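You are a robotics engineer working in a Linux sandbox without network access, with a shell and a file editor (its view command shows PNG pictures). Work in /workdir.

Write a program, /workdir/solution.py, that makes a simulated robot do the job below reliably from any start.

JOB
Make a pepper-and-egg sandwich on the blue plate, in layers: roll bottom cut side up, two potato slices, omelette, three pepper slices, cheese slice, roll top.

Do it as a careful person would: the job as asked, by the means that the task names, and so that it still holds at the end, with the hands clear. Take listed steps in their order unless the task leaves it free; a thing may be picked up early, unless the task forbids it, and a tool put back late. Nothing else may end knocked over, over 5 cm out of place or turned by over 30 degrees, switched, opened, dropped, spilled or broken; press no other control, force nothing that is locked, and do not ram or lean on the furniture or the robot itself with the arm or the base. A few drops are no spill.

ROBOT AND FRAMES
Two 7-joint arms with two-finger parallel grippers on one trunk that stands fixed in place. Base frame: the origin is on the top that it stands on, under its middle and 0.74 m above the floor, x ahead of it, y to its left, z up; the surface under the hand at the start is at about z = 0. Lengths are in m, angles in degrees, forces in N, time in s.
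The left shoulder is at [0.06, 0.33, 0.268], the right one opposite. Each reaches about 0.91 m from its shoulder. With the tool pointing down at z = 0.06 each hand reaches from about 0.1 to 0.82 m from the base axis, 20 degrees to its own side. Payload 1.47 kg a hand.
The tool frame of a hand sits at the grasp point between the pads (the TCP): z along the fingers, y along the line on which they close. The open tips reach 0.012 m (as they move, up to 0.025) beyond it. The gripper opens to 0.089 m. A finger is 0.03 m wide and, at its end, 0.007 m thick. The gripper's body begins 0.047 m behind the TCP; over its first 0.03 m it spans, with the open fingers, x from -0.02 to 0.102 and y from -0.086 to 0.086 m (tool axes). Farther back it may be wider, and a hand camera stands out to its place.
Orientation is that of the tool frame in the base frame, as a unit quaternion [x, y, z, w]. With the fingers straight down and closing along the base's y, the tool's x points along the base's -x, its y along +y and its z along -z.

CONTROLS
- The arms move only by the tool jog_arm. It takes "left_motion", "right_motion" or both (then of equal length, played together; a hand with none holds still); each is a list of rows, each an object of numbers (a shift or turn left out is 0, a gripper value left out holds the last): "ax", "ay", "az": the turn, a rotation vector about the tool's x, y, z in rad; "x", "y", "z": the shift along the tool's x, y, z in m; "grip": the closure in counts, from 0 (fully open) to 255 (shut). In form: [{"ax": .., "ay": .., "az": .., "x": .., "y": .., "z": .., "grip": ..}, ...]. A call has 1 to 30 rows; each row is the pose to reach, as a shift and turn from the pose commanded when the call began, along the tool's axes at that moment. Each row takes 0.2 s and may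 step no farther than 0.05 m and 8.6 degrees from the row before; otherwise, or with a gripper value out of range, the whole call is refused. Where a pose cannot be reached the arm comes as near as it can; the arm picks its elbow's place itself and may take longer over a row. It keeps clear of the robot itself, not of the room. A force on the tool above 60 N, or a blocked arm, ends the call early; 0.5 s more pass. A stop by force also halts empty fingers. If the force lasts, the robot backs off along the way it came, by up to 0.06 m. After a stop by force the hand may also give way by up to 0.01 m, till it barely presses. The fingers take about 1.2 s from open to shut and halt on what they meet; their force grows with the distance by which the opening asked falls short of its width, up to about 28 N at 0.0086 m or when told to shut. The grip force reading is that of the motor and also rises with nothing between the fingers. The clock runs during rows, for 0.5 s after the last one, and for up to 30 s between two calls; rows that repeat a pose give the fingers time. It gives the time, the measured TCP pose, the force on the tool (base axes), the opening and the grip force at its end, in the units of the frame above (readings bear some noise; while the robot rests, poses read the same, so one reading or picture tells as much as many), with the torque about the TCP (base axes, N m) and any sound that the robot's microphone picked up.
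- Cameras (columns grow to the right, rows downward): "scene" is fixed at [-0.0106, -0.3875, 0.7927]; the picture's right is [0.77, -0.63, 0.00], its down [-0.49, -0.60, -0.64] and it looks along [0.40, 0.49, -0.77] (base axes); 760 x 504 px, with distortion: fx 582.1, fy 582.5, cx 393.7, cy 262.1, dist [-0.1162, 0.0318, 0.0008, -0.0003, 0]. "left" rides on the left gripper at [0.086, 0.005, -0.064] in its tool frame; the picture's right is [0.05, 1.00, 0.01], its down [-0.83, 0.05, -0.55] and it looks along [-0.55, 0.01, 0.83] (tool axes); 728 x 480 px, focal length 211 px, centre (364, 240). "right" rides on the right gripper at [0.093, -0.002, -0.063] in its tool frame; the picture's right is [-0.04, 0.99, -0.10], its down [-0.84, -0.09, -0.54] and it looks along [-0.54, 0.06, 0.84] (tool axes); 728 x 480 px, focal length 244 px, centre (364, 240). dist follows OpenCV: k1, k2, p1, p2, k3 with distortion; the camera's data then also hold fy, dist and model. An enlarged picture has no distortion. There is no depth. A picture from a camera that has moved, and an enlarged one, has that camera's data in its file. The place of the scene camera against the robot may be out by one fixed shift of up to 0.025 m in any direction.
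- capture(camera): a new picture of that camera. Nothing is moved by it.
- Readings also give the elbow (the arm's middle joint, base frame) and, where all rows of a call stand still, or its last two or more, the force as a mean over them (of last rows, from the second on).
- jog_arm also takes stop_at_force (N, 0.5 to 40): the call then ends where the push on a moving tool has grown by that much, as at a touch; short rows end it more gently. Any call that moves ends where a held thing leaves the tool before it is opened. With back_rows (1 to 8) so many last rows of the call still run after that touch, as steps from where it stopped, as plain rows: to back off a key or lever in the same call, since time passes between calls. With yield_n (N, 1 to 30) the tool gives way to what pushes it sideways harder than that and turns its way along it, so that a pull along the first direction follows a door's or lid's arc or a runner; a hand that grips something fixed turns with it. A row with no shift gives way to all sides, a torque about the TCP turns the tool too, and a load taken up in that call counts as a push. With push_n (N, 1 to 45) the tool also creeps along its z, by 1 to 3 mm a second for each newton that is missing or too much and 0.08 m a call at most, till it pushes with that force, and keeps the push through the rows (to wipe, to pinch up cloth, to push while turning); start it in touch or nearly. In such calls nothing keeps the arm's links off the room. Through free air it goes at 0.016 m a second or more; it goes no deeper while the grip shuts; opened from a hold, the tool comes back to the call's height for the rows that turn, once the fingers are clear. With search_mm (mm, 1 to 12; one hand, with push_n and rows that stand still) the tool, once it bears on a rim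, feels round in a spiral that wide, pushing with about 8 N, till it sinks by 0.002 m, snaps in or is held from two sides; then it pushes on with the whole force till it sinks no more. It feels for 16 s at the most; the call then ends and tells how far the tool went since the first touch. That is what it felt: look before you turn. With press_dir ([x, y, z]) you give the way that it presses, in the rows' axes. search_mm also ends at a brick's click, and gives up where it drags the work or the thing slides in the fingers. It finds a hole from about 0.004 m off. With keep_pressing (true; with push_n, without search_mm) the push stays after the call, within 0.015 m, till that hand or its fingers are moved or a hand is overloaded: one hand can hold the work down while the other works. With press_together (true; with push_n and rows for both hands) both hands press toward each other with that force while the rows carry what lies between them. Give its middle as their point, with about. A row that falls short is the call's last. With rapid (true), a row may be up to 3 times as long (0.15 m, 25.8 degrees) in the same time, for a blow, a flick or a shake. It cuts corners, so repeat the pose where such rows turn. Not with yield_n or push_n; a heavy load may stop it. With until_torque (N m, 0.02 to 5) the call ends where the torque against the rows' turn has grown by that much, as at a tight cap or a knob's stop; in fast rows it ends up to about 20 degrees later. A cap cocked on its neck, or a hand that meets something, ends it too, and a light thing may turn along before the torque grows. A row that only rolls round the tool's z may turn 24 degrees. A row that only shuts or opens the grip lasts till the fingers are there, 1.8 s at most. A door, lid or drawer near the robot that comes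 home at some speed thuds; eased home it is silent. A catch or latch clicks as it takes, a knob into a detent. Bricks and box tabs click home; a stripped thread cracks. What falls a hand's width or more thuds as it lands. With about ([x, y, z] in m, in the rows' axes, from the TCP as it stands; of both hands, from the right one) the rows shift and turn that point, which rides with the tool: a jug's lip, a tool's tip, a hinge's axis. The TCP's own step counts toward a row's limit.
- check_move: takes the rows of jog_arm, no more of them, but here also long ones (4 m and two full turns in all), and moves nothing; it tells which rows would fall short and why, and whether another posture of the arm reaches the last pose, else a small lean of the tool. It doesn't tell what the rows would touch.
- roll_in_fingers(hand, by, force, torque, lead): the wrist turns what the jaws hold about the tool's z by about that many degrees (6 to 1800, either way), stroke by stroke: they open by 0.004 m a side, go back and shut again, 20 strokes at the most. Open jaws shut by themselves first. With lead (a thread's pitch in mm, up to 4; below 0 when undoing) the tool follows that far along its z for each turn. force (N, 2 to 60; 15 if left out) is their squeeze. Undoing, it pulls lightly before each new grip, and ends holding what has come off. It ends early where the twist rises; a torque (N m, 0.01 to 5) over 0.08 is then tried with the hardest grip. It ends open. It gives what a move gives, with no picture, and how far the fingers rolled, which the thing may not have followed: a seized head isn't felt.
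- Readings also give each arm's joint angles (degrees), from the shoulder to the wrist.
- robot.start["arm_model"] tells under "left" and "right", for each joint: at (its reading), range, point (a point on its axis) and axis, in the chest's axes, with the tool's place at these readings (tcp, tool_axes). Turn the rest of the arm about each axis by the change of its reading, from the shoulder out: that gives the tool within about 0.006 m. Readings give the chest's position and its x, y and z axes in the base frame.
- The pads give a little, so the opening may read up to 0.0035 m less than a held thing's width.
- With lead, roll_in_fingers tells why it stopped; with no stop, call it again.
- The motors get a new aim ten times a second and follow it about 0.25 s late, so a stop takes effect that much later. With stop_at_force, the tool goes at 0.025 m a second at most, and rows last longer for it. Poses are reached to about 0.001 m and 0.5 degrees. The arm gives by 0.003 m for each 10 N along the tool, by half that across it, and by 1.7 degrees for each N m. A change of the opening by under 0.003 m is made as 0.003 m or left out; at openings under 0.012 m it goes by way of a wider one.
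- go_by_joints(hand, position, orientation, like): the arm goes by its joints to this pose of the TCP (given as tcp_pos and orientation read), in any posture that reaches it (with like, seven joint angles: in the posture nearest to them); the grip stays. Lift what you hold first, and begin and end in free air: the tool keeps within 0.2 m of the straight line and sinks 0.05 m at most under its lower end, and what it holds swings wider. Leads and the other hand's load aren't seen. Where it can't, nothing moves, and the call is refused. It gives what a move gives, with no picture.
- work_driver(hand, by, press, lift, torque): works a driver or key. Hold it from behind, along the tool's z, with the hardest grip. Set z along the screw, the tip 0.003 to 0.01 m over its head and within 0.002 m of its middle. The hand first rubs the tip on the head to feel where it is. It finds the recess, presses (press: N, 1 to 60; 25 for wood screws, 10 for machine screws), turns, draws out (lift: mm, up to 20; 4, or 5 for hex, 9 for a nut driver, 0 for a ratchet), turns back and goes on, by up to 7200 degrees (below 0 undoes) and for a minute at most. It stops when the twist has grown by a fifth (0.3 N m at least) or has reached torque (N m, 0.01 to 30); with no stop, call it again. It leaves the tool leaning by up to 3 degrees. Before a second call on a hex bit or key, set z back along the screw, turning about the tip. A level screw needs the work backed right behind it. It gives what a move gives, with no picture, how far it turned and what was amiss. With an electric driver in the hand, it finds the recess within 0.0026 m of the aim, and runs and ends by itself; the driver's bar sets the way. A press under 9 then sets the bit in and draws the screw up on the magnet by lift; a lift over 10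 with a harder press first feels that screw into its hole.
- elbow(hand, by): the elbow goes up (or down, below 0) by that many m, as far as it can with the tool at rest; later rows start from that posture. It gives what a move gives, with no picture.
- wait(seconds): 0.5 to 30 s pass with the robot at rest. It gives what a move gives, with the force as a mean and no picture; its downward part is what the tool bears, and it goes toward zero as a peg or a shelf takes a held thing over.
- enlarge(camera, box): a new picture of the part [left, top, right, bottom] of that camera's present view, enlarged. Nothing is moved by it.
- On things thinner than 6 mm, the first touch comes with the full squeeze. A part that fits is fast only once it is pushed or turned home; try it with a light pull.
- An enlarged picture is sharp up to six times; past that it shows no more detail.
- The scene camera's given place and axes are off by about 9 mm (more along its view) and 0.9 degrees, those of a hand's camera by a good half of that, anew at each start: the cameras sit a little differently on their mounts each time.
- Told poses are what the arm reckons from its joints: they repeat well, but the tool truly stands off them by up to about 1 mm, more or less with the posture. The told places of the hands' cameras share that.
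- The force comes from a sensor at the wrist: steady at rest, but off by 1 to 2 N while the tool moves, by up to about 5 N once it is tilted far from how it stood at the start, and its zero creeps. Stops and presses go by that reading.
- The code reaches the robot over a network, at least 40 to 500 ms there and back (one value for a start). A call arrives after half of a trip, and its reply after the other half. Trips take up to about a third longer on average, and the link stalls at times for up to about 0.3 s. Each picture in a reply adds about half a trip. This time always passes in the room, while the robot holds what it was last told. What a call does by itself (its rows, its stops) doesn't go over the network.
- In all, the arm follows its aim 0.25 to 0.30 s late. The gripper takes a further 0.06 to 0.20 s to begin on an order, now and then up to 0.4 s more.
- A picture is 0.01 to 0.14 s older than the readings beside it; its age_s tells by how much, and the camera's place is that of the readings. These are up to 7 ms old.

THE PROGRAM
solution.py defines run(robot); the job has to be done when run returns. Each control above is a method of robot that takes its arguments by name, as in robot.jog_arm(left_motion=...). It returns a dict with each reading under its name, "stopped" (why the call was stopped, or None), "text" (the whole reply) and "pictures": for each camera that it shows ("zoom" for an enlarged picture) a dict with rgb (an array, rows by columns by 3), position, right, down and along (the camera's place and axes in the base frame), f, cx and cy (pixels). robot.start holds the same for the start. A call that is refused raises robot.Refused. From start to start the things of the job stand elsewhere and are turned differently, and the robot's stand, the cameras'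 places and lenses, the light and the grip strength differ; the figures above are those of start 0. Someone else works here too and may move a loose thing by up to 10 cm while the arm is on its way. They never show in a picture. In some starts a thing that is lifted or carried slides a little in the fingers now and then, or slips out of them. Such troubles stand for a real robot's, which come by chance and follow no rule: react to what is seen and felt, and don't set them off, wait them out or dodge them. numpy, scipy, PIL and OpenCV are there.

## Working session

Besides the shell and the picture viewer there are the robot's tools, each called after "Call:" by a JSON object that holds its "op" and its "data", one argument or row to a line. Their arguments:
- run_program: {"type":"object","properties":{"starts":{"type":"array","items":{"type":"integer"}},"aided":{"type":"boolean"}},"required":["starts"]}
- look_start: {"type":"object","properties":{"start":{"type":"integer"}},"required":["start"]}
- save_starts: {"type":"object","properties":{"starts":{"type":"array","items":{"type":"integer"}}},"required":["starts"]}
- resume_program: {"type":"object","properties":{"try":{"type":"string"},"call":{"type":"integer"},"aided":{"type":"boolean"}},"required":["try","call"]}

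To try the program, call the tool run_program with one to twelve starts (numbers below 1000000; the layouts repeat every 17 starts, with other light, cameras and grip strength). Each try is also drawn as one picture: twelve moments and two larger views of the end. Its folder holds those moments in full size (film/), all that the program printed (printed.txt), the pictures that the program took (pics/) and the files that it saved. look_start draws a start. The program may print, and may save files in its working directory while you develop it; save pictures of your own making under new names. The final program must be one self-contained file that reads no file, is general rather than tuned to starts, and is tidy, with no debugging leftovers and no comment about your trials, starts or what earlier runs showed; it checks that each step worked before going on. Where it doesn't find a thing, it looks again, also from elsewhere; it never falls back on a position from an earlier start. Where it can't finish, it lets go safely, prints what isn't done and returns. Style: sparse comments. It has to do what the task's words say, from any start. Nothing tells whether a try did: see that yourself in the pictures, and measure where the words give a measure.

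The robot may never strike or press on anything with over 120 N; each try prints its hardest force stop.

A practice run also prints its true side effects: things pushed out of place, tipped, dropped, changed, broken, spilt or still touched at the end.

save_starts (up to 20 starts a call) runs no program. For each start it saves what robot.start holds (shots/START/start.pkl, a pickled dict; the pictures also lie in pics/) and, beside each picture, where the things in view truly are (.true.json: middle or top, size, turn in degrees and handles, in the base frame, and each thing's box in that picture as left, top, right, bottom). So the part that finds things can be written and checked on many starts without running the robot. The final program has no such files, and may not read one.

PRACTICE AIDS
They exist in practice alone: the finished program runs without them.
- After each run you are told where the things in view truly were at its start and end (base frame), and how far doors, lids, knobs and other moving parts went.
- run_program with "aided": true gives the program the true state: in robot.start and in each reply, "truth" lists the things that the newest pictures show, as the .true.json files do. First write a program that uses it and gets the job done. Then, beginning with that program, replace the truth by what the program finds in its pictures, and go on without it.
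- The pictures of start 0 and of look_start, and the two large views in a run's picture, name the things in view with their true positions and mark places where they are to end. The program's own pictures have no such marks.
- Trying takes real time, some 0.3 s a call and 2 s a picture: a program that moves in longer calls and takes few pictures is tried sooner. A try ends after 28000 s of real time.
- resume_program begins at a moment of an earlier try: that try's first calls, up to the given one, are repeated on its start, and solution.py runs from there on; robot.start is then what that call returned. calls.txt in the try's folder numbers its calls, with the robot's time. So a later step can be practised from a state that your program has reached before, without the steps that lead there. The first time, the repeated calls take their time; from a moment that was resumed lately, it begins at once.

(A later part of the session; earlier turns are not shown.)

Call:
{"op": "run_program", "data": {
  "starts": [41,43,45,47,50,59],
  "aided": true
}}

```text
start 41: the program ran to its end; ended at 983 s after 485 calls; force stops 0; side effects: none; picture: runs/028_start41/film.png
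truly, at the start (base frame, m): roll bottom middle [0.554, 0.22, 0.008], turned -176.0 degrees; potato slice middle [0.357, -0.324, 0.014], turned 73.0 degrees; potato slice middle [0.434, -0.3, 0.014], turned 60.0 degrees; omelette middle [0.288, -0.255, 0.016], turned -92.0 degrees; roasted pepper slice middle [0.351, -0.206, 0.013], turned 64.0 degrees; roasted pepper slice middle [0.395, -0.206, 0.013], turned -102.0 degrees; roasted pepper slice middle [0.451, -0.208, 0.013], turned 99.0 degrees; cheese slice middle [0.275, 0.248, 0.031], turned 82.0 degrees; roll top middle [0.522, 0.026, 0.015], turned 135.0 degrees; blue oval plate middle [0.339, -0.008, 0.013], turned -89.0 degrees; beech cutting board middle [0.355, -0.023, -0.002], turned -92.0 degrees; cheddar block middle [0.276, 0.246, 0.016], turned 73.0 degrees; black griddle middle [0.35, -0.255, 0.011], turned 90.0 degrees
truly, at the end (base frame, m): roll bottom middle [0.339, -0.008, 0.018], turned 91.0 degrees; potato slice middle [0.339, -0.047, 0.032], turned 90.0 degrees; omelette middle [0.339, -0.008, 0.045], turned -90.0 degrees; roasted pepper slice middle [0.298, -0.006, 0.038], turned 175.0 degrees; roasted pepper slice middle [0.333, -0.025, 0.057], turned 1.0 degrees; roasted pepper slice middle [0.341, -0.044, 0.057], turned 179.0 degrees; cheese slice middle [0.255, -0.08, 0.007], turned 120.0 degrees; roll top middle [0.344, 0.011, 0.069], turned 92.0 degrees; blue oval plate middle [0.339, -0.008, 0.013], turned -89.0 degrees; beech cutting board middle [0.355, -0.023, -0.002], turned -92.0 degrees; cheddar block middle [0.276, 0.246, 0.016], turned 73.0 degrees; black griddle middle [0.35, -0.255, 0.011], turned 90.0 degrees

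start 43: the program ran to its end; ended at 927 s after 464 calls; force stops 0; side effects: sub pepper was dropped, not set down; picture: runs/028_start43/film.png
truly, at the start (base frame, m): roll bottom middle [0.574, 0.147, 0.013], turned -176.0 degrees; potato slice middle [0.363, -0.298, 0.019], turned -179.0 degrees; potato slice middle [0.44, -0.31, 0.019], turned -26.0 degrees; omelette middle [0.298, -0.248, 0.021], turned -98.0 degrees; roasted pepper slice middle [0.367, -0.201, 0.018], turned -54.0 degrees; roasted pepper slice middle [0.414, -0.192, 0.018], turned -79.0 degrees; roasted pepper slice middle [0.46, -0.199, 0.018], turned 125.0 degrees; cheese slice middle [0.3, 0.225, 0.038], turned -174.0 degrees; roll top middle [0.55, 0.281, 0.022], turned -11.0 degrees; blue oval plate middle [0.357, -0.006, 0.018], turned -105.0 degrees; black griddle middle [0.364, -0.255, 0.016], turned 84.0 degrees; cheddar block middle [0.3, 0.231, 0.022], turned -173.0 degrees; beech cutting board middle [0.376, -0.019, 0.004], turned -94.0 degrees
truly, at the end (base frame, m): roll bottom middle [0.359, -0.003, 0.023], turned 80.0 degrees; potato slice middle [0.363, 0.034, 0.037], turned -99.0 degrees; potato slice middle [0.351, -0.039, 0.037], turned -99.0 degrees; omelette middle [0.358, 0.0, 0.05], turned -99.0 degrees; roasted pepper slice middle [0.366, 0.034, 0.062], turned -9.0 degrees; roasted pepper slice middle [0.358, -0.003, 0.062], turned -11.0 degrees; roasted pepper slice middle [0.366, -0.124, 0.014], turned -175.0 degrees; cheese slice middle [0.3, 0.225, 0.038], turned -174.0 degrees; roll top middle [0.55, 0.281, 0.022], turned -11.0 degrees; blue oval plate middle [0.359, -0.002, 0.018], turned -101.0 degrees; black griddle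 middle [0.364, -0.255, 0.016], turned 84.0 degrees; cheddar block middle [0.3, 0.231, 0.022], turned -173.0 degrees; beech cutting board middle [0.376, -0.019, 0.004], turned -94.0 degrees
Not finished: the pepper slice slipped out of the fingers. Still to be laid: pepper slice, cheese slice, roll top.

start 45: the program ran to its end; ended at 806 s after 414 calls; force stops 0; side effects: none; picture: runs/028_start45/film.png
truly, at the start (base frame, m): roll bottom middle [0.514, 0.186, 0.008], turned -19.0 degrees; potato slice middle [0.312, -0.172, 0.013], turned 41.0 degrees; potato slice middle [0.231, -0.199, 0.013], turned -121.0 degrees; omelette middle [0.393, -0.241, 0.015], turned 96.0 degrees; roasted pepper slice middle [0.309, -0.312, 0.012], turned 49.0 degrees; roasted pepper slice middle [0.276, -0.278, 0.012], turned 83.0 degrees; roasted pepper slice middle [0.227, -0.278, 0.012], turned -55.0 degrees; cheese slice middle [0.254, 0.257, 0.032], turned 86.0 degrees; roll top middle [0.343, 0.247, 0.017], turned 90.0 degrees; blue oval plate middle [0.315, 0.039, 0.012], turned -79.0 degrees; black griddle middle [0.322, -0.245, 0.01], turned -93.0 degrees; beech cutting board middle [0.33, -0.004, -0.002], turned -92.0 degrees
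truly, at the end (base frame, m): roll bottom middle [0.319, 0.038, 0.017], turned -78.0 degrees; potato slice middle [0.31, 0.076, 0.031], turned 106.0 degrees; omelette middle [0.317, 0.038, 0.044], turned 102.0 degrees; roasted pepper slice middle [0.324, 0.004, 0.056], turned -168.0 degrees; roasted pepper slice middle [0.311, 0.075, 0.056], turned 15.0 degrees; roasted pepper slice middle [0.318, 0.039, 0.056], turned -167.0 degrees; cheese slice middle [0.317, 0.04, 0.063], turned 102.0 degrees; roll top middle [0.317, 0.039, 0.079], turned 102.0 degrees; blue oval plate middle [0.315, 0.039, 0.012], turned -78.0 degrees; black griddle middle [0.321, -0.25, 0.01], turned -93.0 degrees; beech cutting board middle [0.33, -0.004, -0.002], turned -92.0 degrees; cheddar block middle [0.253, 0.259, 0.017], turned 94.0 degrees

start 47: the program ran to its end; ended at 891 s after 455 calls; force stops 0; side effects: none; picture: runs/028_start47/film.png
truly, at the start (base frame, m): roll bottom middle [0.517, 0.211, 0.008], turned -73.0 degrees; potato slice middle [0.359, -0.336, 0.021], turned 146.0 degrees; potato slice middle [0.453, -0.311, 0.021], turned -156.0 degrees; omelette middle [0.292, -0.249, 0.023], turned -102.0 degrees; roasted pepper slice middle [0.357, -0.212, 0.02], turned -93.0 degrees; roasted pepper slice middle [0.405, -0.199, 0.02], turned -73.0 degrees; roasted pepper slice middle [0.456, -0.203, 0.02], turned 102.0 degrees; cheese slice middle [0.254, 0.196, 0.037], turned 2.0 degrees; roll top middle [0.382, 0.247, 0.025], turned 123.0 degrees; blue oval plate middle [0.315, -0.001, 0.02], turned -97.0 degrees; black griddle middle [0.356, -0.261, 0.019], turned 91.0 degrees; beech cutting board middle [0.346, -0.041, 0.006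], turned -87.0 degrees; cheddar block middle [0.25, 0.197, 0.023], turned -152.0 degrees
truly, at the end (base frame, m): roll bottom middle [0.315, -0.002, 0.025], turned -96.0 degrees; potato slice middle [0.315, -0.043, 0.039], turned 138.0 degrees; omelette middle [0.315, -0.011, 0.052], turned -93.0 degrees; roasted pepper slice middle [0.313, -0.04, 0.063], turned -6.0 degrees; roasted pepper slice middle [0.321, 0.03, 0.063], turned -4.0 degrees; roasted pepper slice middle [0.314, -0.003, 0.063], turned 174.0 degrees; roll top middle [0.315, -0.002, 0.086], turned 83.0 degrees; blue oval plate middle [0.315, -0.001, 0.02], turned -97.0 degrees; black griddle middle [0.356, -0.261, 0.019], turned 91.0 degrees; beech cutting board middle [0.346, -0.041, 0.006], turned -87.0 degrees; cheddar block middle [0.251, 0.197, 0.023], turned -152.0 degrees

start 50: the program ran to its end; ended at 856 s after 461 calls; force stops 0; side effects: none; picture: runs/028_start50/film.png
truly, at the start (base frame, m): roll bottom middle [0.55, 0.145, 0.01], turned 51.0 degrees; potato slice middle [0.336, -0.313, 0.015], turned 149.0 degrees; potato slice middle [0.411, -0.296, 0.015], turned -28.0 degrees; omelette middle [0.264, -0.225, 0.016], turned -98.0 degrees; roasted pepper slice middle [0.349, -0.164, 0.013], turned 68.0 degrees; roasted pepper slice middle [0.382, -0.189, 0.013], turned 47.0 degrees; roasted pepper slice middle [0.438, -0.199, 0.013], turned -150.0 degrees; cheese slice middle [0.3, 0.245, 0.033], turned -104.0 degrees; roll top middle [0.4, 0.252, 0.019], turned -84.0 degrees; blue oval plate middle [0.341, 0.025, 0.014], turned -92.0 degrees; black griddle middle [0.334, -0.233, 0.011], turned 84.0 degrees; cheddar block middle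 [0.296, 0.247, 0.018], turned 84.0 degrees; beech cutting board middle [0.362, -0.008, 0.0], turned -96.0 degrees
truly, at the end (base frame, m): roll bottom middle [0.341, 0.027, 0.019], turned -92.0 degrees; potato slice middle [0.34, -0.019, 0.033], turned 87.0 degrees; potato slice middle [0.342, 0.058, 0.033], turned -92.0 degrees; omelette middle [0.342, 0.027, 0.046], turned -92.0 degrees; roasted pepper slice middle [0.334, -0.104, 0.015], turned 173.0 degrees; roasted pepper slice middle [0.339, 0.027, 0.058], turned 179.0 degrees; roasted pepper slice middle [0.343, 0.062, 0.058], turned -2.0 degrees; cheese slice middle [0.3, 0.245, 0.033], turned -104.0 degrees; roll top middle [0.4, 0.252, 0.019], turned -84.0 degrees; blue oval plate middle [0.341, 0.027, 0.014], turned -92.0 degrees; black griddle middle [0.334, -0.233, 0.011], turned 83.0 degrees; cheddar block middle [0.296, 0.247, 0.018], turned 84.0 degrees; beech cutting board middle [0.362, -0.008, 0.0], turned -96.0 degrees
Not finished: no pepper slice is to be seen. Still to be laid: pepper slice, cheese slice, roll top.

start 59: the program ran to its end; ended at 828 s after 396 calls; force stops 0; side effects: none; picture: runs/028_start59/film.png
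truly, at the start (base frame, m): roll bottom middle [0.3, -0.315, 0.018], turned 101.0 degrees; potato slice middle [0.373, -0.325, 0.015], turned 73.0 degrees; potato slice middle [0.454, -0.351, 0.015], turned -55.0 degrees; omelette middle [0.415, 0.083, 0.013], turned 96.0 degrees; roasted pepper slice middle [0.345, -0.257, 0.014], turned -76.0 degrees; roasted pepper slice middle [0.405, -0.223, 0.014], turned -90.0 degrees; roasted pepper slice middle [0.439, -0.242, 0.014], turned -84.0 degrees; cheese slice middle [0.198, 0.132, 0.033], turned 88.0 degrees; roll top middle [0.385, 0.281, 0.019], turned 87.0 degrees; blue oval plate middle [0.296, -0.049, 0.014], turned -85.0 degrees; beech cutting board middle [0.326, -0.075, 0.0], turned -83.0 degrees; black griddle middle [0.36, -0.295, 0.012], turned 97.0 degrees; cheddar block middle [0.201, 0.132, 0.018], turned -94.0 degrees
truly, at the end (base frame, m): roll bottom middle [0.295, -0.046, 0.019], turned 94.0 degrees; potato slice middle [0.291, -0.012, 0.033], turned 95.0 degrees; potato slice middle [0.297, -0.084, 0.033], turned -83.0 degrees; omelette middle [0.296, -0.047, 0.046], turned 94.0 degrees; roasted pepper slice middle [0.295, -0.011, 0.058], turned 4.0 degrees; roasted pepper slice middle [0.313, -0.127, 0.017], turned 25.0 degrees; roasted pepper slice middle [0.296, -0.049, 0.058], turned 4.0 degrees; cheese slice middle [0.198, 0.132, 0.033], turned 88.0 degrees; roll top middle [0.385, 0.282, 0.019], turned 87.0 degrees; blue oval plate middle [0.296, -0.049, 0.014], turned -85.0 degrees; beech cutting board middle [0.326, -0.075, 0.0], turned -83.0 degrees; black griddle middle [0.36, -0.295, 0.012], turned 97.0 degrees; cheddar block middle [0.201, 0.132, 0.018], turned -94.0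 degrees
Not finished: no pepper slice is to be seen. Still to be laid: pepper slice, cheese slice, roll top.
```

```bash
cd /workdir; ls; ls dev; wc -l dev/p1_vision.py dev/p2_task.py dev/p3_dev.py; cat dev/mk.sh; cat dev/x3.py
```

```text
dev
pics
runs
shots
solution.py
start0
aided1.py
base.py
common.py
ed.py
ev.sh
h.png
lst.py
mk.sh
multi.py
n.sh
o.png
o2.png
old_p2.txt
p1_v23.txt
p1_vision.py
p2_task.py
p2_v23.txt
p3_dev.py
pinches.py
sc0.png
sc12.png
sc18.png
sc6.png
sheet.py
show.py
slides.py
stats.py
surveyonly.py
t1.py
t2.py
t3.py
t4.py
t5.py
t6.py
t7.py
widths.py
x1.py
x2.py
x3.py
x4.py
  375 dev/p1_vision.py
  677 dev/p2_task.py
   71 dev/p3_dev.py
 1123 total
cd /workdir/dev; cat p1_vision.py p2_task.py > ../solution.py; [ "$1" = final ] || cat p3_dev.py $1 >> ../solution.py; python3 -m py_compile ../solution.py; rm -rf ../__pycache__

import time as _t
_rng=np.random.default_rng(int(_t.time()*1000)%100000)
_carry=Cook.carry
DROPS=Counter()
def carry(self,held,pos,rot,step,heading=None):
    part=self.to_do()[0]
    if heading is not None and DROPS[part]<1 and _rng.random()<0.5:
        DROPS[part]+=1; h=self.hand
        far=np.linalg.norm(pos-h.pos); share=1-_rng.random()*min(1,0.2/max(far,1e-3))
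        h.glide(*h.way(pos,rot,heading)[0](share**0.5),step)
        h.set_opening(max(h.opening,held.size[1])+0.004); note('DROP',held.kind.name,'rel plate',mm((h.pos-self.plate.pos)@self.plate.rot)); h.wait()
        self.lose(held,h.pos,'slipped')
    return _carry(self,held,pos,rot,step,heading)
Cook.carry=carry
def print(*a): note('PRINT',*a); 'Trying' in a[0] or _print(*a)
```

```bash
cd /workdir; cat dev/p1_vision.py
```

```text
"""Builds a pepper-and-egg sandwich on the blue plate, guided by the hand cameras and by touch."""
from collections import Counter
from copy import copy
from dataclasses import dataclass, replace

import cv2
import numpy as np
from scipy import fft, ndimage
from scipy.spatial.transform import Rotation

MM = 0.001
UP = np.array([0.0, 0.0, 1.0])
DOWNWARD = np.diag([-1.0, 1.0, -1.0])
OPEN = 0.0887


def turn(degrees, axis="z"):
    return Rotation.from_euler(axis, degrees, degrees=True).as_matrix()


def spin(vector):
    return Rotation.from_rotvec(vector).as_matrix()


def wrap(degrees, period=180):
    return (degrees + period / 2) % period - period / 2


def tip_reach(opening):
    """How far the finger tips stand beyond the TCP; they swing on 55 mm links."""
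    return np.sqrt(0.055 ** 2 - (opening / 2 - 0.009) ** 2) - 0.0297


# ---------------------------------------------------------------- things

@dataclass(frozen=True)
class Kind:
    name: str
    size: tuple                        # usual length, width and height
    squareness: float                  # exponent of the outline, a superellipse
    rings: tuple                       # (share of the height, share of the outline) of what shows as its edge
    tint: tuple                        # usual redness and yellowness, then their spreads
    rough: float = 1.2 * MM            # how far the true outline strays from the model
    contrast: tuple = (0.7, 1.5, 1.0)  # what brightness, redness and yellowness count for at its edge
    vary: float = 0.04                 # by what share its size may differ
    bare: float = 50                   # the percentage of its face that is free of glare and of other things


DOME = tuple((h, (1 - h ** 2.4) ** (1 / 2.4)) for h in (0, 0.25, 0.45, 0.62, 0.76, 0.87, 0.95, 0.99))
FACE, SLAB = ((1, 1),), ((0, 1), (1, 1))
PILLOW = ((0.25, 1), (0.9, 1), (1, 0.95))
BOTTOM = Kind("roll bottom", (0.160, 0.058, 0.017), 3.0, FACE, (0.15, 0.32, 0.08, 0.12))
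POTATO = Kind("potato slice", (0.061, 0.043, 0.011), 2.0, ((0.97, 0.97),), (0.24, 0.58, 0.10, 0.17), 1.5 * MM)
OMELETTE = Kind("omelette", (0.139, 0.056, 0.015), 5.0, PILLOW, (0.2, 0.85, 0.11, 0.25), 2.5 * MM)
PEPPER = Kind("pepper slice", (0.063, 0.019, 0.009), 4.0, PILLOW, (1.25, 0.75, 0.25, 0.35), 1.5 * MM, (0, 1, 0),
              bare=10)
CHEESE = Kind("cheese slice", (0.125, 0.050, 0.005), 40.0, ((0.9, 1),), (0.32, 0.85, 0.12, 0.35))
LID = Kind("roll top", (0.160, 0.058, 0.027), 3.0, DOME, (0.39, 0.65, 0.10, 0.2), 1.5 * MM)
PLATE = Kind("blue plate", (0.228, 0.139, 0.017), 2.0, ((0.72, 1), (0.84, 1)), (-0.22, -0.36, 0.15, 0.15),
             contrast=(0.1, 1, 1), bare=20)
GRIDDLE = Kind("griddle", (0.252, 0.234, 0.013), 14.0, ((0.9, 1),), (0.05, 0.05, 0.15, 0.15), 3 * MM,
               vary=0.09, bare=20)


@dataclass(eq=False)
class Thing:
    kind: Kind
    pos: np.ndarray
    rot: np.ndarray
    size: np.ndarray

    @property
    def yaw(self):
        return np.degrees(np.arctan2(self.rot[1, 0], self.rot[0, 0]))

    @property
    def tilt(self):
        return np.degrees(np.arccos(min(self.rot[2, 2], 1.0)))

    @property
    def top(self):
        return self.pos[2] + self.size[2] / 2

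    @property
    def foot(self):
        return self.pos[2] - self.size[2] / 2

    def ring(self):
        angle = np.linspace(0, 2 * np.pi, 48, endpoint=False)
        circle = np.c_[np.cos(angle), np.sin(angle)]
        return circle / np.linalg.norm(circle, self.kind.squareness, axis=1, keepdims=True) * self.size[:2] / 2

    def corners(self, rings=None):
        ring = self.ring()
        return np.vstack([np.c_[ring * share, np.full(len(ring), (height - 0.5) * self.size[2])]
                          for height, share in rings or self.kind.rings])

    def to_base(self, points):
        return points @ self.rot.T + self.pos

    def distance(self, points):
        """How far the points lie outside the footprint; below 0 inside."""
        hull = cv2.convexHull((self.to_base(self.corners(SLAB))[:, :2] / MM).astype(np.float32))
        return np.array([-cv2.pointPolygonTest(hull, (x / MM, y / MM), True) * MM for x, y, *_ in points])

    def unrolled(self):
        """The same thing without its roll about its length."""
        along, across = self.rot[:, 0], turn(self.yaw)[:, 1]
        return replace(self, rot=np.c_[along, across, np.cross(along, across)])

    def covers(self, point):
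        return self.distance([point])[0] < 0


def lying(kind, pos, yaw, size=None):
    return Thing(kind, np.array(pos, float), turn(yaw), np.array(kind.size if size is None else size))


# ---------------------------------------------------------------- seeing

@dataclass(eq=False)
class Mount:
    """Place and axes of a hand's camera in its tool frame."""
    pos: np.ndarray
    rot: np.ndarray


class View:
    """A picture from a hand's camera, with a mask of what the gripper leaves free."""

    def __init__(self, picture, mount, tool_pos, tool_rot, opening):
        self.mount, self.tool_pos, self.tool_rot = mount, tool_pos, tool_rot
        self.f, self.centre = picture["f"], np.array([picture["cx"], picture["cy"]]) - 0.5
        self.rgb = cv2.GaussianBlur(picture["rgb"].astype(np.float32), (0, 0), 0.7) + 20
        self.free = np.zeros(self.rgb.shape[:2], np.uint8)
        self.free[3:-3, 3:-3] = 1
        tip, inner = tip_reach(opening), opening / 2
        for side in (-1, 1):
            for ys, zs in (((inner - 0.001, inner + 0.011), (tip - 0.045, tip + 0.001)),
                           ((inner - 0.005, inner + 0.04), (-0.065, tip - 0.04)),
                           ((0, 0.07), (-0.08, -0.055))):
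                box = np.array([[x, side * y, z] for x in (-0.016, 0.016) for y in ys for z in zs])
                self.blank(self.free, box @ tool_rot.T + tool_pos)

    @property
    def pos(self):
        return self.tool_pos + self.tool_rot @ self.mount.pos

    @property
    def rot(self):
        return self.tool_rot @ self.mount.rot

    def project(self, points):
        local = (points - self.pos) @ self.rot
        return np.clip(self.centre + self.f * local[..., :2] / np.maximum(local[..., 2:], MM), -4000, 4000)

    def blank(self, mask, points):
        hull = cv2.convexHull(self.project(points).round().astype(np.int32))
        cv2.fillConvexPoly(mask, hull, 0)
        cv2.polylines(mask, [hull], True, 0, 3)

    def without(self, things):
        """The same view, ignoring what these things cover."""
        view = copy(self)
        view.free = self.free.copy()
        for thing in things:
            self.blank(view.free, thing.to_base(thing.corners(DOME if thing.kind is LID else SLAB)))
        return view


def sample(image, pixels):
    flat = pixels.astype(np.float32).reshape(len(pixels), -1, 2)
    return cv2.remap(image, flat, None, cv2.INTER_LINEAR, borderMode=cv2.BORDER_REPLICATE).reshape(
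        pixels.shape[:-1] + image.shape[2:])


OUTLINE_POINTS = 72
OPPONENTS = np.float32([[1 / 3, 1 / 3, 1 / 3], [1, -1, 0], [0.5, 0.5, -1]]).T  # brightness, redness, yellowness


def outline(thing, view):
    """Points on the visible outline: in the thing's frame, in the picture, and their outward normals."""
    corners = thing.corners()
    hull = cv2.convexHull(view.project(thing.to_base(corners)).astype(np.float32), returnPoints=False)[:, 0]
    loop = corners[np.r_[hull, hull[0]]]
    run = np.r_[0, np.cumsum(np.linalg.norm(np.diff(loop, axis=0) / np.sqrt(thing.size[[0, 1, 1]]), axis=1))]
    at = (np.arange(OUTLINE_POINTS) + 0.5) / OUTLINE_POINTS * run[-1]
    points = np.column_stack([np.interp(at, run, column) for column in loop.T])
    along = np.diff(view.project(thing.to_base(loop)), axis=0)[np.searchsorted(run, at) - 1]
    normals = along[:, ::-1] * [1, -1] / (np.linalg.norm(along, axis=1, keepdims=True) + 1e-9)
    pixels = view.project(thing.to_base(points))
    seen = sample(view.free, pixels) > 0
    return points[seen], pixels[seen], normals[seen]


def edge_strength(kind, view, pixels, normals, offsets):
    """Colour change across the outline, for each point and each offset along its normal."""
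    across = pixels[:, None] + offsets[:, None] * normals[:, None]
    along = (normals[:, ::-1] * [1, -1])[:, None]
    profile = sum(sample(view.rgb, across + k * along) for k in (-1.5, 0, 1.5))
    step = offsets[1] - offsets[0]
    change = ndimage.gaussian_filter1d(profile, 0.7 / step, axis=1, order=1, mode="nearest") / step
    level = ndimage.uniform_filter1d(profile, int(16 / step) | 1, axis=1, mode="nearest")
    if kind is PEPPER:
        level = level[..., :1]
    return np.linalg.norm(change / level @ OPPONENTS * kind.contrast, axis=2)


def edge_equations(thing, view, search):
    """Weighted linear equations that draw the outline to the nearest strong edges."""
    points, pixels, normals = outline(thing, view)
    if len(points) < 8:
        return np.zeros((0, 8)), np.zeros((0, 6)), np.zeros(0), np.zeros(0)
    local = (thing.to_base(points) - view.pos) @ view.rot
    depth = local[:, 2:]
    slope = view.f / depth * np.c_[normals, -np.sum(normals * local[:, :2] / depth, axis=1)]
    scale = np.linalg.norm(slope, axis=1)
    spread = np.clip(max(search, thing.kind.rough) * scale, 1.2, 16)
    offsets = np.arange(-np.ceil(2.5 * spread.max()) - 2, np.ceil(2.5 * spread.max()) + 2.1, 1 / 3)
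    strength = edge_strength(thing.kind, view, pixels, normals, offsets)
    peaks = np.where(strength >= ndimage.maximum_filter1d(strength, 5, axis=1), strength, 0)
    best = np.argmax(np.sqrt(peaks) * np.exp(-0.5 * (offsets / spread[:, None]) ** 2), axis=1)
    found = peaks[np.arange(len(best)), best]
    noise = np.hypot(0.5, scale * thing.kind.rough / 2)[:, None]
    own = slope @ view.rot.T @ thing.rot
    by_thing = np.c_[own, np.cross(points, own), own[:, :2] * points[:, :2]]
    by_mount = np.c_[-slope, np.cross(slope, local)]
    return by_thing / noise, by_mount / noise, offsets[best] / noise[:, 0], 0.25 * found ** 2 / (found ** 2 + 0.02 ** 2)


def slack(shift=(15, 15, 8), tilt=(0.3, 0.3), yaw=15, size=0.04):
    """How far a fit may stray from its first guess, in mm, degrees and shares of the size."""
    return np.r_[np.array(shift) * MM, np.radians([*tilt, yaw]), size, size]


MOUNT_SLACK = np.r_[4 * MM, 4 * MM, 7 * MM, [np.radians(0.5)] * 3]


def fit(things, views, slacks, searches=(5, 3, 2, 1.5, 1, 1), mounts=()):
    """Moves the things, and the given camera mounts, till their outlines lie on edges in all views."""
    sigma = np.concatenate([*slacks, *[MOUNT_SLACK] * len(mounts)])
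    moved = np.zeros(len(sigma))
    first = {part: 8 * i for i, part in enumerate(things)}
    first.update({mount: 8 * len(things) + 6 * i for i, mount in enumerate(mounts)})
    for search in searches:
        blocks = []
        for thing in things:
            for view in views:
                by_thing, by_mount, gap, weight = edge_equations(thing, view, search * MM)
                block = np.zeros((len(gap), len(sigma)))
                block[:, first[thing]:first[thing] + 8] = by_thing
                if view.mount in first:
                    block[:, first[view.mount]:first[view.mount] + 6] = by_mount
                blocks.append((block * sigma, gap, weight))
        matrix, gap, weight = map(np.concatenate, zip(*blocks))
        step = np.zeros(len(sigma))
        for tolerance in (3 * search, 1.5 * search, max(search / 2, 1.2), max(search / 3, 1.2)):
            weighted = matrix.T * weight / (1 + ((gap - matrix @ step) / tolerance) ** 2)
            step = np.linalg.solve(weighted @ matrix + np.eye(len(sigma)), weighted @ gap - moved)
        moved += step
        for part, start in first.items():
            change = (step * sigma)[start:start + 8]
            part.pos = part.pos + part.rot @ change[:3]
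            part.rot = part.rot @ spin(change[3:6])
            if isinstance(part, Thing):
                part.size = part.size * np.r_[1 + change[6:], 1]


def support(thing, views):
    """The share of the visible outline that lies on an edge, and how much of the outline is visible."""
    scores = []
    offsets = np.arange(-8, 8.1, 0.5)
    for view in views:
        points, pixels, normals = outline(thing, view)
        if len(points) >= 8:
            strength = edge_strength(thing.kind, view, pixels, normals, offsets)
            near = np.abs(offsets) <= 0.7 + thing.kind.rough * view.f / ((thing.to_base(points) - view.pos) @ view.rot[:, 2:])
            peak = np.max(strength * near * (strength >= ndimage.maximum_filter1d(strength, 5, axis=1)), axis=1)
            scores.extend(peak ** 2 / (peak ** 2 + (2 * np.median(strength, axis=1)) ** 2 + 0.012 ** 2))
    return np.sum(scores) / max(len(scores), 0.4 * OUTLINE_POINTS), len(scores) / OUTLINE_POINTS


def tint_error(kind, rgb):
    tint = (np.log(rgb) @ OPPONENTS)[..., 1:]
    return np.sum(((tint - kind.tint[:2]) / kind.tint[2:]) ** 2, axis=-1)


def belief(thing, views):
    """About 1 where outline, colour and size all agree with the pictures; under 0.5 where they don't."""
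    errors = []
    for view in views:
        pixels = view.project(thing.to_base(thing.corners(((0.9, 0.35), (0.9, 0.6), (0.9, 0.8)))))
        pixels = pixels[sample(view.free, pixels) > 0]
        if len(pixels) >= 12:
            errors.append(np.percentile(tint_error(thing.kind, sample(view.rgb, pixels)), thing.kind.bare))
    if not errors:
        return 0.0
    misfit = np.abs(np.log(thing.size[:2] / thing.kind.size[:2])).max()
    return support(thing, views)[0] - 0.015 * np.percentile(errors, 30) - 25 * max(misfit - thing.kind.vary, 0) ** 2


class Plan:
    """The edges and colours that some views show, as seen from above on a level plane."""

    CELL = 2 * MM

    def __init__(self, views, height, area):
        self.height = height
        self.xs, self.ys = np.arange(*area[0], self.CELL), np.arange(*area[1], self.CELL)
        grid = np.stack(np.meshgrid(self.xs, self.ys, height, indexing="ij"), -1)[:, :, 0].astype(np.float32)
        edges, rgb, total = 0, 1e-3, 1e-5
        for view in views:
            pixels = view.project(grid)
            image = sample(view.rgb, pixels)
            steep = (view.pos[2] - height) / np.linalg.norm(grid - view.pos, axis=2)
            weight = cv2.erode(sample(view.free, pixels), np.ones((3, 3))) * steep ** 4
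            dx, dy = np.gradient(cv2.GaussianBlur(np.log(image) @ OPPONENTS * np.float32(Kind.contrast), (0, 0), 0.7), axis=(0, 1))
            power = np.sum(dx ** 2 + dy ** 2, axis=2)
            edges = edges + weight * np.sum((dx + 1j * dy) ** 2, axis=2) / (power + 0.025 ** 2)
            rgb, total = rgb + weight[..., None] * image, total + weight
        self.edges, self.rgb = edges / total, rgb / total[..., None]

    def guesses(self, kind, count):
        """The likeliest poses for a kind, by matching its outline and colour at every turn."""
        half = int(0.6 * np.hypot(*kind.size[:2]) / self.CELL) + 3
        shape = [fft.next_fast_len(n + 2 * half) for n in self.edges.shape]
        edges = fft.fft2(self.edges.astype(np.complex64), shape)
        colour = fft.fft2(np.exp(-tint_error(kind, self.rgb) / 8).astype(np.float32), shape)
        steps = np.arange(half, -half - 1, -1) * self.CELL
        yaws = np.arange(0, 180, 5 if kind.size[0] > 0.1 else 10)
        scores = []
        for yaw in yaws:
            own = (steps[:, None] + 1j * steps) * np.exp(-1j * np.radians(yaw))
            level = np.linalg.norm([2 * own.real / kind.size[0], 2 * own.imag / kind.size[1]], kind.squareness, axis=0)
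            dx, dy = np.gradient(level)
            slope = np.hypot(dx, dy) + 1e-9
            band = np.exp(-0.5 * ((level - 1) / slope) ** 2) / np.sqrt(slope)
            match = edges * fft.fft2((band / band.sum() * ((dx - 1j * dy) / slope) ** 2).astype(np.complex64), shape)
            match += colour * fft.fft2(((level < 1) * 0.25 / np.sum(level < 1)).astype(np.float32), shape)
            scores.append(fft.ifft2(match).real[half:half + len(self.xs), half:half + len(self.ys)])
        best, turned = np.max(scores, axis=0), np.argmax(scores, axis=0)
        peaks = sorted(np.argwhere(best == ndimage.maximum_filter(best, 11)), key=lambda p: -best[tuple(p)])
        z = self.height - (outline_share(kind) - 0.5) * kind.size[2]
        return [lying(kind, [self.xs[i], self.ys[j], z], yaws[turned[i, j]]) for i, j in peaks[:count]]


def outline_share(kind):
    return 0.35 if kind is LID else np.mean([height for height, _ in kind.rings])


def free_slack(thing):
    if thing.kind in (BOTTOM, LID) or thing.tilt > 4:
        return slack(tilt=(10, 6))
    return slack(size=thing.kind.vary)


def refit(thing, views, freedom, searches=(4, 3, 2, 1.5, 1), shifts=(0,)):
    """The best of some fits that begin at shifts along the thing, as (belief, thing)."""
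    fits = [replace(thing, pos=thing.pos + shift * thing.rot[:, 0]) for shift in shifts]
    for guess in fits:
        fit([guess], views, [freedom], searches)
    return max(((belief(guess, views), guess) for guess in fits),
               key=lambda pair: pair[0] - np.linalg.norm(pair[1].pos - thing.pos))


def search(kind, views, foot, area, count):
    """Candidates for a kind that lies about at that height in the area, as (belief, thing)."""
    for guess in Plan(views, foot + outline_share(kind) * kind.size[2], area).guesses(kind, count):
        score, thing = refit(guess, views, free_slack(guess),
                             (15, 15, 10, 5, 3) if kind is GRIDDLE else (7, 7, 5, 3, 2, 1.5, 1))
        if 0.2 < score < 0.85 and kind not in (PLATE, GRIDDLE):
            tipped = refit(thing, views, slack((15, 15, 15), (20, 15), size=0.02), (10, 7, 5, 3, 2, 1.5, 1))
            if tipped[0] > score + 0.06 and tipped[1].tilt > 6:
                score, thing = tipped
        yield score, thing.unrolled() if kind is PEPPER else thing
```

```bash
cd /workdir; sed -n 1,340p dev/p2_task.py
```

```text
# ---------------------------------------------------------------- moving

class Setback(Exception):
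    """A step did not work, but may on another go."""


class NotSeen(Exception):
    """A thing was not found from anywhere."""


POSTS = np.array([[0.06, 0.33], [0.06, -0.33], [0.03, 0.0]])  # the arms' columns and the mast between them
FAR_LIMIT = 0.6                                               # the hand's camera stays short of the wall
TRAVEL_HEIGHT = 0.15
FINGER_WIDTH, FINGER_THICKNESS = 0.03, 0.0075
UNDERSIDE = np.array([[x, y, -0.047] for x in (-0.02, 0.02, 0.06, 0.102) for y in (-0.07, -0.035, 0, 0.035, 0.07)])


def downward(yaw, pitch=0.0):
    return turn(yaw) @ DOWNWARD @ turn(pitch, "y")


def above(pos, height):
    return np.r_[pos[:2], max(pos[2], height)]


class Hand:
    def __init__(self, robot, side):
        self.robot, self.side, self.reply = robot, side, robot.start
        self.sign = 1 if side == "left" else -1
        self.shoulder = np.array([0.06, 0.33 * self.sign])
        self.asked, self.home = self.opening, (self.pos, self.rot)
        picture = robot.capture(camera=side)["pictures"][side]
        axes = Rotation.from_matrix(np.c_[picture["right"], picture["down"], picture["along"]]).as_matrix()
        self.told = Mount(self.rot.T @ (picture["position"] - self.pos), self.rot.T @ axes)
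        self.mount = replace(self.told)

    def read(self, name):
        return np.array(self.reply[f"{self.side}_{name}"], float)

    @property
    def pos(self):
        return self.read("tcp_pos")

    @property
    def rot(self):
        return Rotation.from_quat(self.read("orientation")).as_matrix()

    @property
    def opening(self):
        return float(self.read("gripper_width"))

    @property
    def squeeze(self):
        return float(self.read("gripper_force"))

    @property
    def holds(self):
        return self.asked < OPEN and (self.squeeze > 1.2 or self.opening > self.asked + 0.8 * MM)

    def look(self):
        picture = self.robot.capture(camera=self.side)["pictures"][self.side]
        rot = np.c_[picture["right"], picture["down"], picture["along"]] @ self.told.rot.T
        return View(picture, self.mount, picture["position"] - rot @ self.told.pos, rot, self.opening)

    def ease(self, pos):
        """How far a place lies inside the ring that this hand reaches from above."""
        radius = np.linalg.norm(pos[:2] - self.shoulder)
        return min(radius - 0.2, 0.71 - radius, 0.06)

    def bearing(self, pos):
        dx, dy = pos[:2] - self.shoulder
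        return np.degrees(np.arctan2(dy, dx))

    def wrist(self, pos, rot):
        """About where the last joint stands in that pose, with the elbow up."""
        yaw = np.degrees(np.arctan2(-rot[1, 0], -rot[0, 0]))
        return self.sign * (yaw - self.bearing(pos)) % 360 - 180

    def awkwardness(self, pos, rot):
        wrist, camera = self.wrist(pos, rot), (pos + 0.12 * rot[:, 0])[:2]
        return (abs(wrist + 70) / 180 + max(abs(wrist) - 160, 0) / 10 + 100 * max(camera[0] - FAR_LIMIT, 0)
                + 60 * max(0.16 - np.linalg.norm(POSTS - camera, axis=1).min(), 0))

    def way(self, pos, rot, heading=None):
        """A way that turns as the wrist allows: the pose at each share of it, and its whole turn.
        It is straight, or curves so as to end along a heading."""
        start, start_rot = self.pos, self.rot
        joint = self.read("joint angles")[6]
        wrist = joint + wrap(self.wrist(start, start_rot) - joint, 360)
        goal = (self.wrist(pos, rot) + 200) % 360 - 200
        yaw = self.bearing(pos) - self.bearing(start) + self.sign * (goal - wrist)
        lean = Rotation.from_matrix((turn(yaw) @ start_rot).T @ rot).as_rotvec()
        late = np.zeros(3) if heading is None else heading * ((pos - start) @ heading)

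        def pose(share):
            early = share if heading is None else share * (2 - share)
            return (start + early * (pos - start - late) + share ** 2 * late,
                    turn(early * yaw) @ start_rot @ spin(early * lean))

        return pose, abs(yaw) + np.degrees(np.linalg.norm(lean))

    def row(self, pos, rot):
        values = *(self.rot.T @ (pos - self.pos)), *Rotation.from_matrix(self.rot.T @ rot).as_rotvec()
        return dict(zip(("x", "y", "z", "ax", "ay", "az"), map(float, values)))

    def is_at(self, pos, rot):
        return np.linalg.norm(pos - self.pos) < 0.008 and Rotation.from_matrix(self.rot.T @ rot).magnitude() < 0.05

    def reaches(self, places, rot):
        pose, _ = self.way(places[0], rot)
        rows = [self.row(*pose(share)) for share in (0.25, 0.5, 0.75)] + [self.row(pos, rot) for pos in places]
        return "fall short" not in self.robot.check_move(**{f"{self.side}_motion": rows})["text"]

    def jog(self, rows, **options):
        try:
            self.reply = self.robot.jog_arm(**{f"{self.side}_motion": rows}, **options)
        except self.robot.Refused as refusal:
            raise Setback(f"a move was refused ({refusal})") from refusal
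        return not self.reply["stopped"]

    def wait(self, seconds=0.6):
        self.reply = self.robot.wait(seconds=seconds)

    def glide(self, pos, rot=None, step=0.04, heading=None, **options):
        """Goes to a pose. False if it was stopped."""
        pos = np.array(pos, float)
        pose, degrees = self.way(pos, self.rot if rot is None else rot, heading)
        rows = max(np.linalg.norm(pos - self.pos) / step, degrees / 7.5) * (1 if heading is None else 1.3)
        if options:
            shares = np.linspace(0, 1, int(rows) + 2)[1:]
        else:
            shares = (1 - np.cos(np.linspace(0, np.pi, int(rows * np.pi / 2) + 3)[1:])) / 2
        for part in np.array_split(shares, np.ceil(len(shares) / 30)):
            if not self.jog([self.row(*pose(share)) for share in part], **options):
                return False
            if not self.is_at(*pose(part[-1])):
                raise Setback(f"the {self.side} hand does not reach {pos.round(3)}")
        return True

    def move(self, pos, rot=None, step=0.04):
        if not self.glide(pos, rot, step):
            raise Setback(f"the {self.side} hand was {self.reply['stopped']}")

    def raise_elbow(self):
        if abs(self.read("joint angles")[2]) > 25:
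            try:
                self.reply = self.robot.elbow(hand=self.side, by=0.3)
            except self.robot.Refused:
                pass

    def rise(self):
        if self.pos[2] < TRAVEL_HEIGHT - 0.02:
            self.move(above(self.pos, TRAVEL_HEIGHT - 0.01), step=0.025)

    def travel(self, pos, rot):
        """Takes the empty hand to a pose by way of free air."""
        self.rise()
        self.raise_elbow()
        try:
            self.move(above(pos, TRAVEL_HEIGHT), rot)
        except Setback:
            self.raise_elbow()
            self.move(above(pos, TRAVEL_HEIGHT), rot)
        self.raise_elbow()
        if pos[2] < TRAVEL_HEIGHT:
            self.move(pos, rot)

    def park(self):
        pos, rot = np.array([0.33, 0.54 * self.sign, 0.27]), downward(110 * self.sign)
        if not self.is_at(pos, rot):
            self.travel(pos, rot)

    def feel(self, pos, force=2.0, step=1.5 * MM):
        """Creeps toward a place; tells whether it touched something. An early touch has to be felt twice."""
        for _ in range(2):
            if self.glide(pos, step=step, stop_at_force=force):
                return False
            if np.linalg.norm(pos - self.pos) < 0.009:
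                break
        return True

    def free_side(self):
        """With one finger resting on something: on which side of the tool's y the other one is."""
        torque = self.read("torque")
        self.move(self.pos + self.rot[:, 2] * MM)
        side = 1 if (self.read("torque") - torque) @ self.rot[:, 0] > 0 else -1
        self.move(self.pos - self.rot[:, 2] * MM)
        return side

    def set_opening(self, opening):
        self.asked = min(opening, OPEN)
        if not self.jog([{"grip": float(255 * (1 - self.asked / OPEN))}] * 3):
            self.wait(1.0)

    def pinch(self, opening):
        """Closes in one go, since jaws that halt just short of the opening asked drive on hard; then eases off."""
        self.set_opening(opening)
        if not self.holds:
            self.set_opening(opening - 3.5 * MM)
        if self.opening > self.asked + 2.8 * MM:
            self.set_opening(self.opening - 2.1 * MM)
        return self.holds


# ---------------------------------------------------------------- the job

# Each part in its order: what it is, and where it goes along the roll, counted away from the griddle.
PARTS = ((BOTTOM, 0), (POTATO, 0.036), (POTATO, -0.036), (OMELETTE, 0), (PEPPER, 0.036), (PEPPER, 0),
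         (PEPPER, -0.036), (CHEESE, 0), (LID, 0))
WANTED = Counter([PLATE, GRIDDLE, *(kind for kind, _ in PARTS)])
WORK_AREA = ((0.09, 0.68), (-0.52, 0.47))
SURVEY = (((0.39, 0.12, 0.30), 0, 22), ((0.37, 0.0, 0.27), 90, 0),
          ((0.37, 0.13, 0.27), 170, 12), ((0.36, 0.20, 0.22), 255, 10))  # for the left hand; mirrored for the right
SURE = 0.55
FLOOR = 4 * MM  # of the plate, over its foot
RIMS = {GRIDDLE: 4 * MM, PLATE: 15 * MM}
PINCH = {BOTTOM: 14.3 * MM, POTATO: 3.8 * MM, OMELETTE: 4.1 * MM, PEPPER: 4.1 * MM, CHEESE: 3.2 * MM,
         LID: 13.7 * MM}  # how far under its seen width the jaws are sent
GRIP_ANGLES = {POTATO: {0: 0, 90: 4 * MM, 25: 6 * MM, -25: 6 * MM, 55: 8 * MM, -55: 8 * MM},
               PEPPER: {0: 0, 90: 7 * MM}}  # each with the room that it has to win


@dataclass
class Grip:
    merit: float
    manner: tuple
    foot: np.ndarray  # on the thing's underside, midway between the fingers
    rot: np.ndarray
    width: float
    opening: float

    def tcp(self, rot, height, opening):
        """Where the TCP is when the finger tips stand that high over the thing's underside."""
        up = -self.rot[:, 2]
        return self.foot + up * (height + abs(rot[:, 0] @ up) * FINGER_WIDTH / 2) - rot[:, 2] * tip_reach(opening)


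def excludes(known, find):
    """Whether a find is a known thing over again, or would lie within it."""
    if (known.kind in RIMS) != (find.kind in RIMS) or not known.covers(find.pos):
        return False
    alike = 0.7 < find.size[1] / known.size[1] < 1.4 and 0.7 < find.size[0] / known.size[0] < 1.4
    return alike and find.covers(known.pos) or known.foot - 0.01 < find.pos[2] < known.top


class Cook:
    def __init__(self, robot):
        self.hands = [Hand(robot, "right"), Hand(robot, "left")]
        self.hand = self.hands[0]
        self.things = []
        self.laid = {}
        self.plate = None
        self.board = 0.0
        self.onward = np.array([0.0, 1.0, 0.0])
        self.tried = Counter()
        self.doubts = 0

    @property
    def stack(self):
        return [self.laid[part] for part in sorted(self.laid)]

    @property
    def top_layer(self):
        return [thing for thing in self.stack if thing.kind is self.stack[-1].kind]

    def known(self, kind):
        return [thing for thing in self.things if thing.kind is kind]

    def use(self, hand):
        for other in self.hands:
            if other is not hand:
                other.park()
        self.hand = hand

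    def hands_for(self, pos):
        return sorted(self.hands, key=lambda hand: -hand.ease(pos) - 0.01 * hand.sign * pos[1]
                      - 0.001 * (hand is self.hand))

    # -------- finding things

    def survey_views(self, shift):
        views = []
        for hand in self.hands:
            self.use(hand)
            hand.park()
            for pos, yaw, pitch in SURVEY:
                hand.travel((pos + np.array(shift)) * [1, hand.sign, 1], downward(yaw * hand.sign, pitch))
                views.append(hand.look())
        return views

    def calibrate(self, views):
        """Finds the plate, and from it how the cameras truly sit."""
        mounts = [hand.mount for hand in self.hands]
        for view in views[::len(SURVEY)]:
            for hand in self.hands:
                hand.mount.pos, hand.mount.rot = hand.told.pos, hand.told.rot
            plate = Plan([view], 0.02, WORK_AREA).guesses(PLATE, 1)[0]
            fit([plate], views, [slack((20, 20, 15))], (15, 15, 10, 8, 5, 3, 2, 1, 1), mounts)
            if sum(support(plate, [view])[0] < SURE for view in views) <= 1:
                self.board = plate.foot
                return True
        return False

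    def first_survey(self):
        for shift in ((0, 0, 0), (-0.04, 0.02, 0.02), (0.04, -0.04, 0)):
            views = self.survey_views(shift)
            if self.calibrate(views):
                self.update(views, WORK_AREA)
                things = [thing for thing in self.things if thing.kind is not GRIDDLE]
                fit(things, views, [free_slack(thing) for thing in things], (3, 2, 1.5, 1, 1),
                    [hand.mount for hand in self.hands])
                for griddle, plate in zip(self.known(GRIDDLE), self.known(PLATE)):
                    self.onward = plate.pos - griddle.pos
                return
        raise NotSeen("no blue plate is to be seen")

    def unhidden(self, views, height):
        """The views without those layers of the sandwich that may hide a thing at that height."""
        return [view.without([thing for thing in self.stack if thing.top > height + 3 * MM]) for view in views]

    def is_gone(self, thing, views, least=0.8):
        """Whether near views show enough of the thing's place, and not the thing."""
        views = self.unhidden([view for view in views if np.linalg.norm(view.pos - thing.pos) < 0.33], thing.top)
        return (support(thing, views)[1] > least
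                and refit(thing, views, slack((2, 2, 1), yaw=2, size=0.005), (2, 1.5, 1))[0] < SURE - 0.15)

    def add_finds(self, kinds, views, area):
        found = []
        for kind in kinds:
            heights = [self.board + height for height in {CHEESE: (0.024, 0), PLATE: (0,)}.get(kind, (0.002,))]
            if self.stack and kind not in RIMS:
                heights.append(self.level(kind))
            for height in heights:
                found += search(kind, self.unhidden(views, height + kind.size[2]), height, area, WANTED[kind] + 4)
        for score, thing in sorted(found, key=lambda pair: -pair[0]):
            rivals = [other for other in self.things + self.stack if excludes(other, thing)]
            if score > SURE and thing.kind in self.missing() and all(
                    other in self.stack and other.top < thing.pos[2] and belief(other, views) < score for other in rivals):
```

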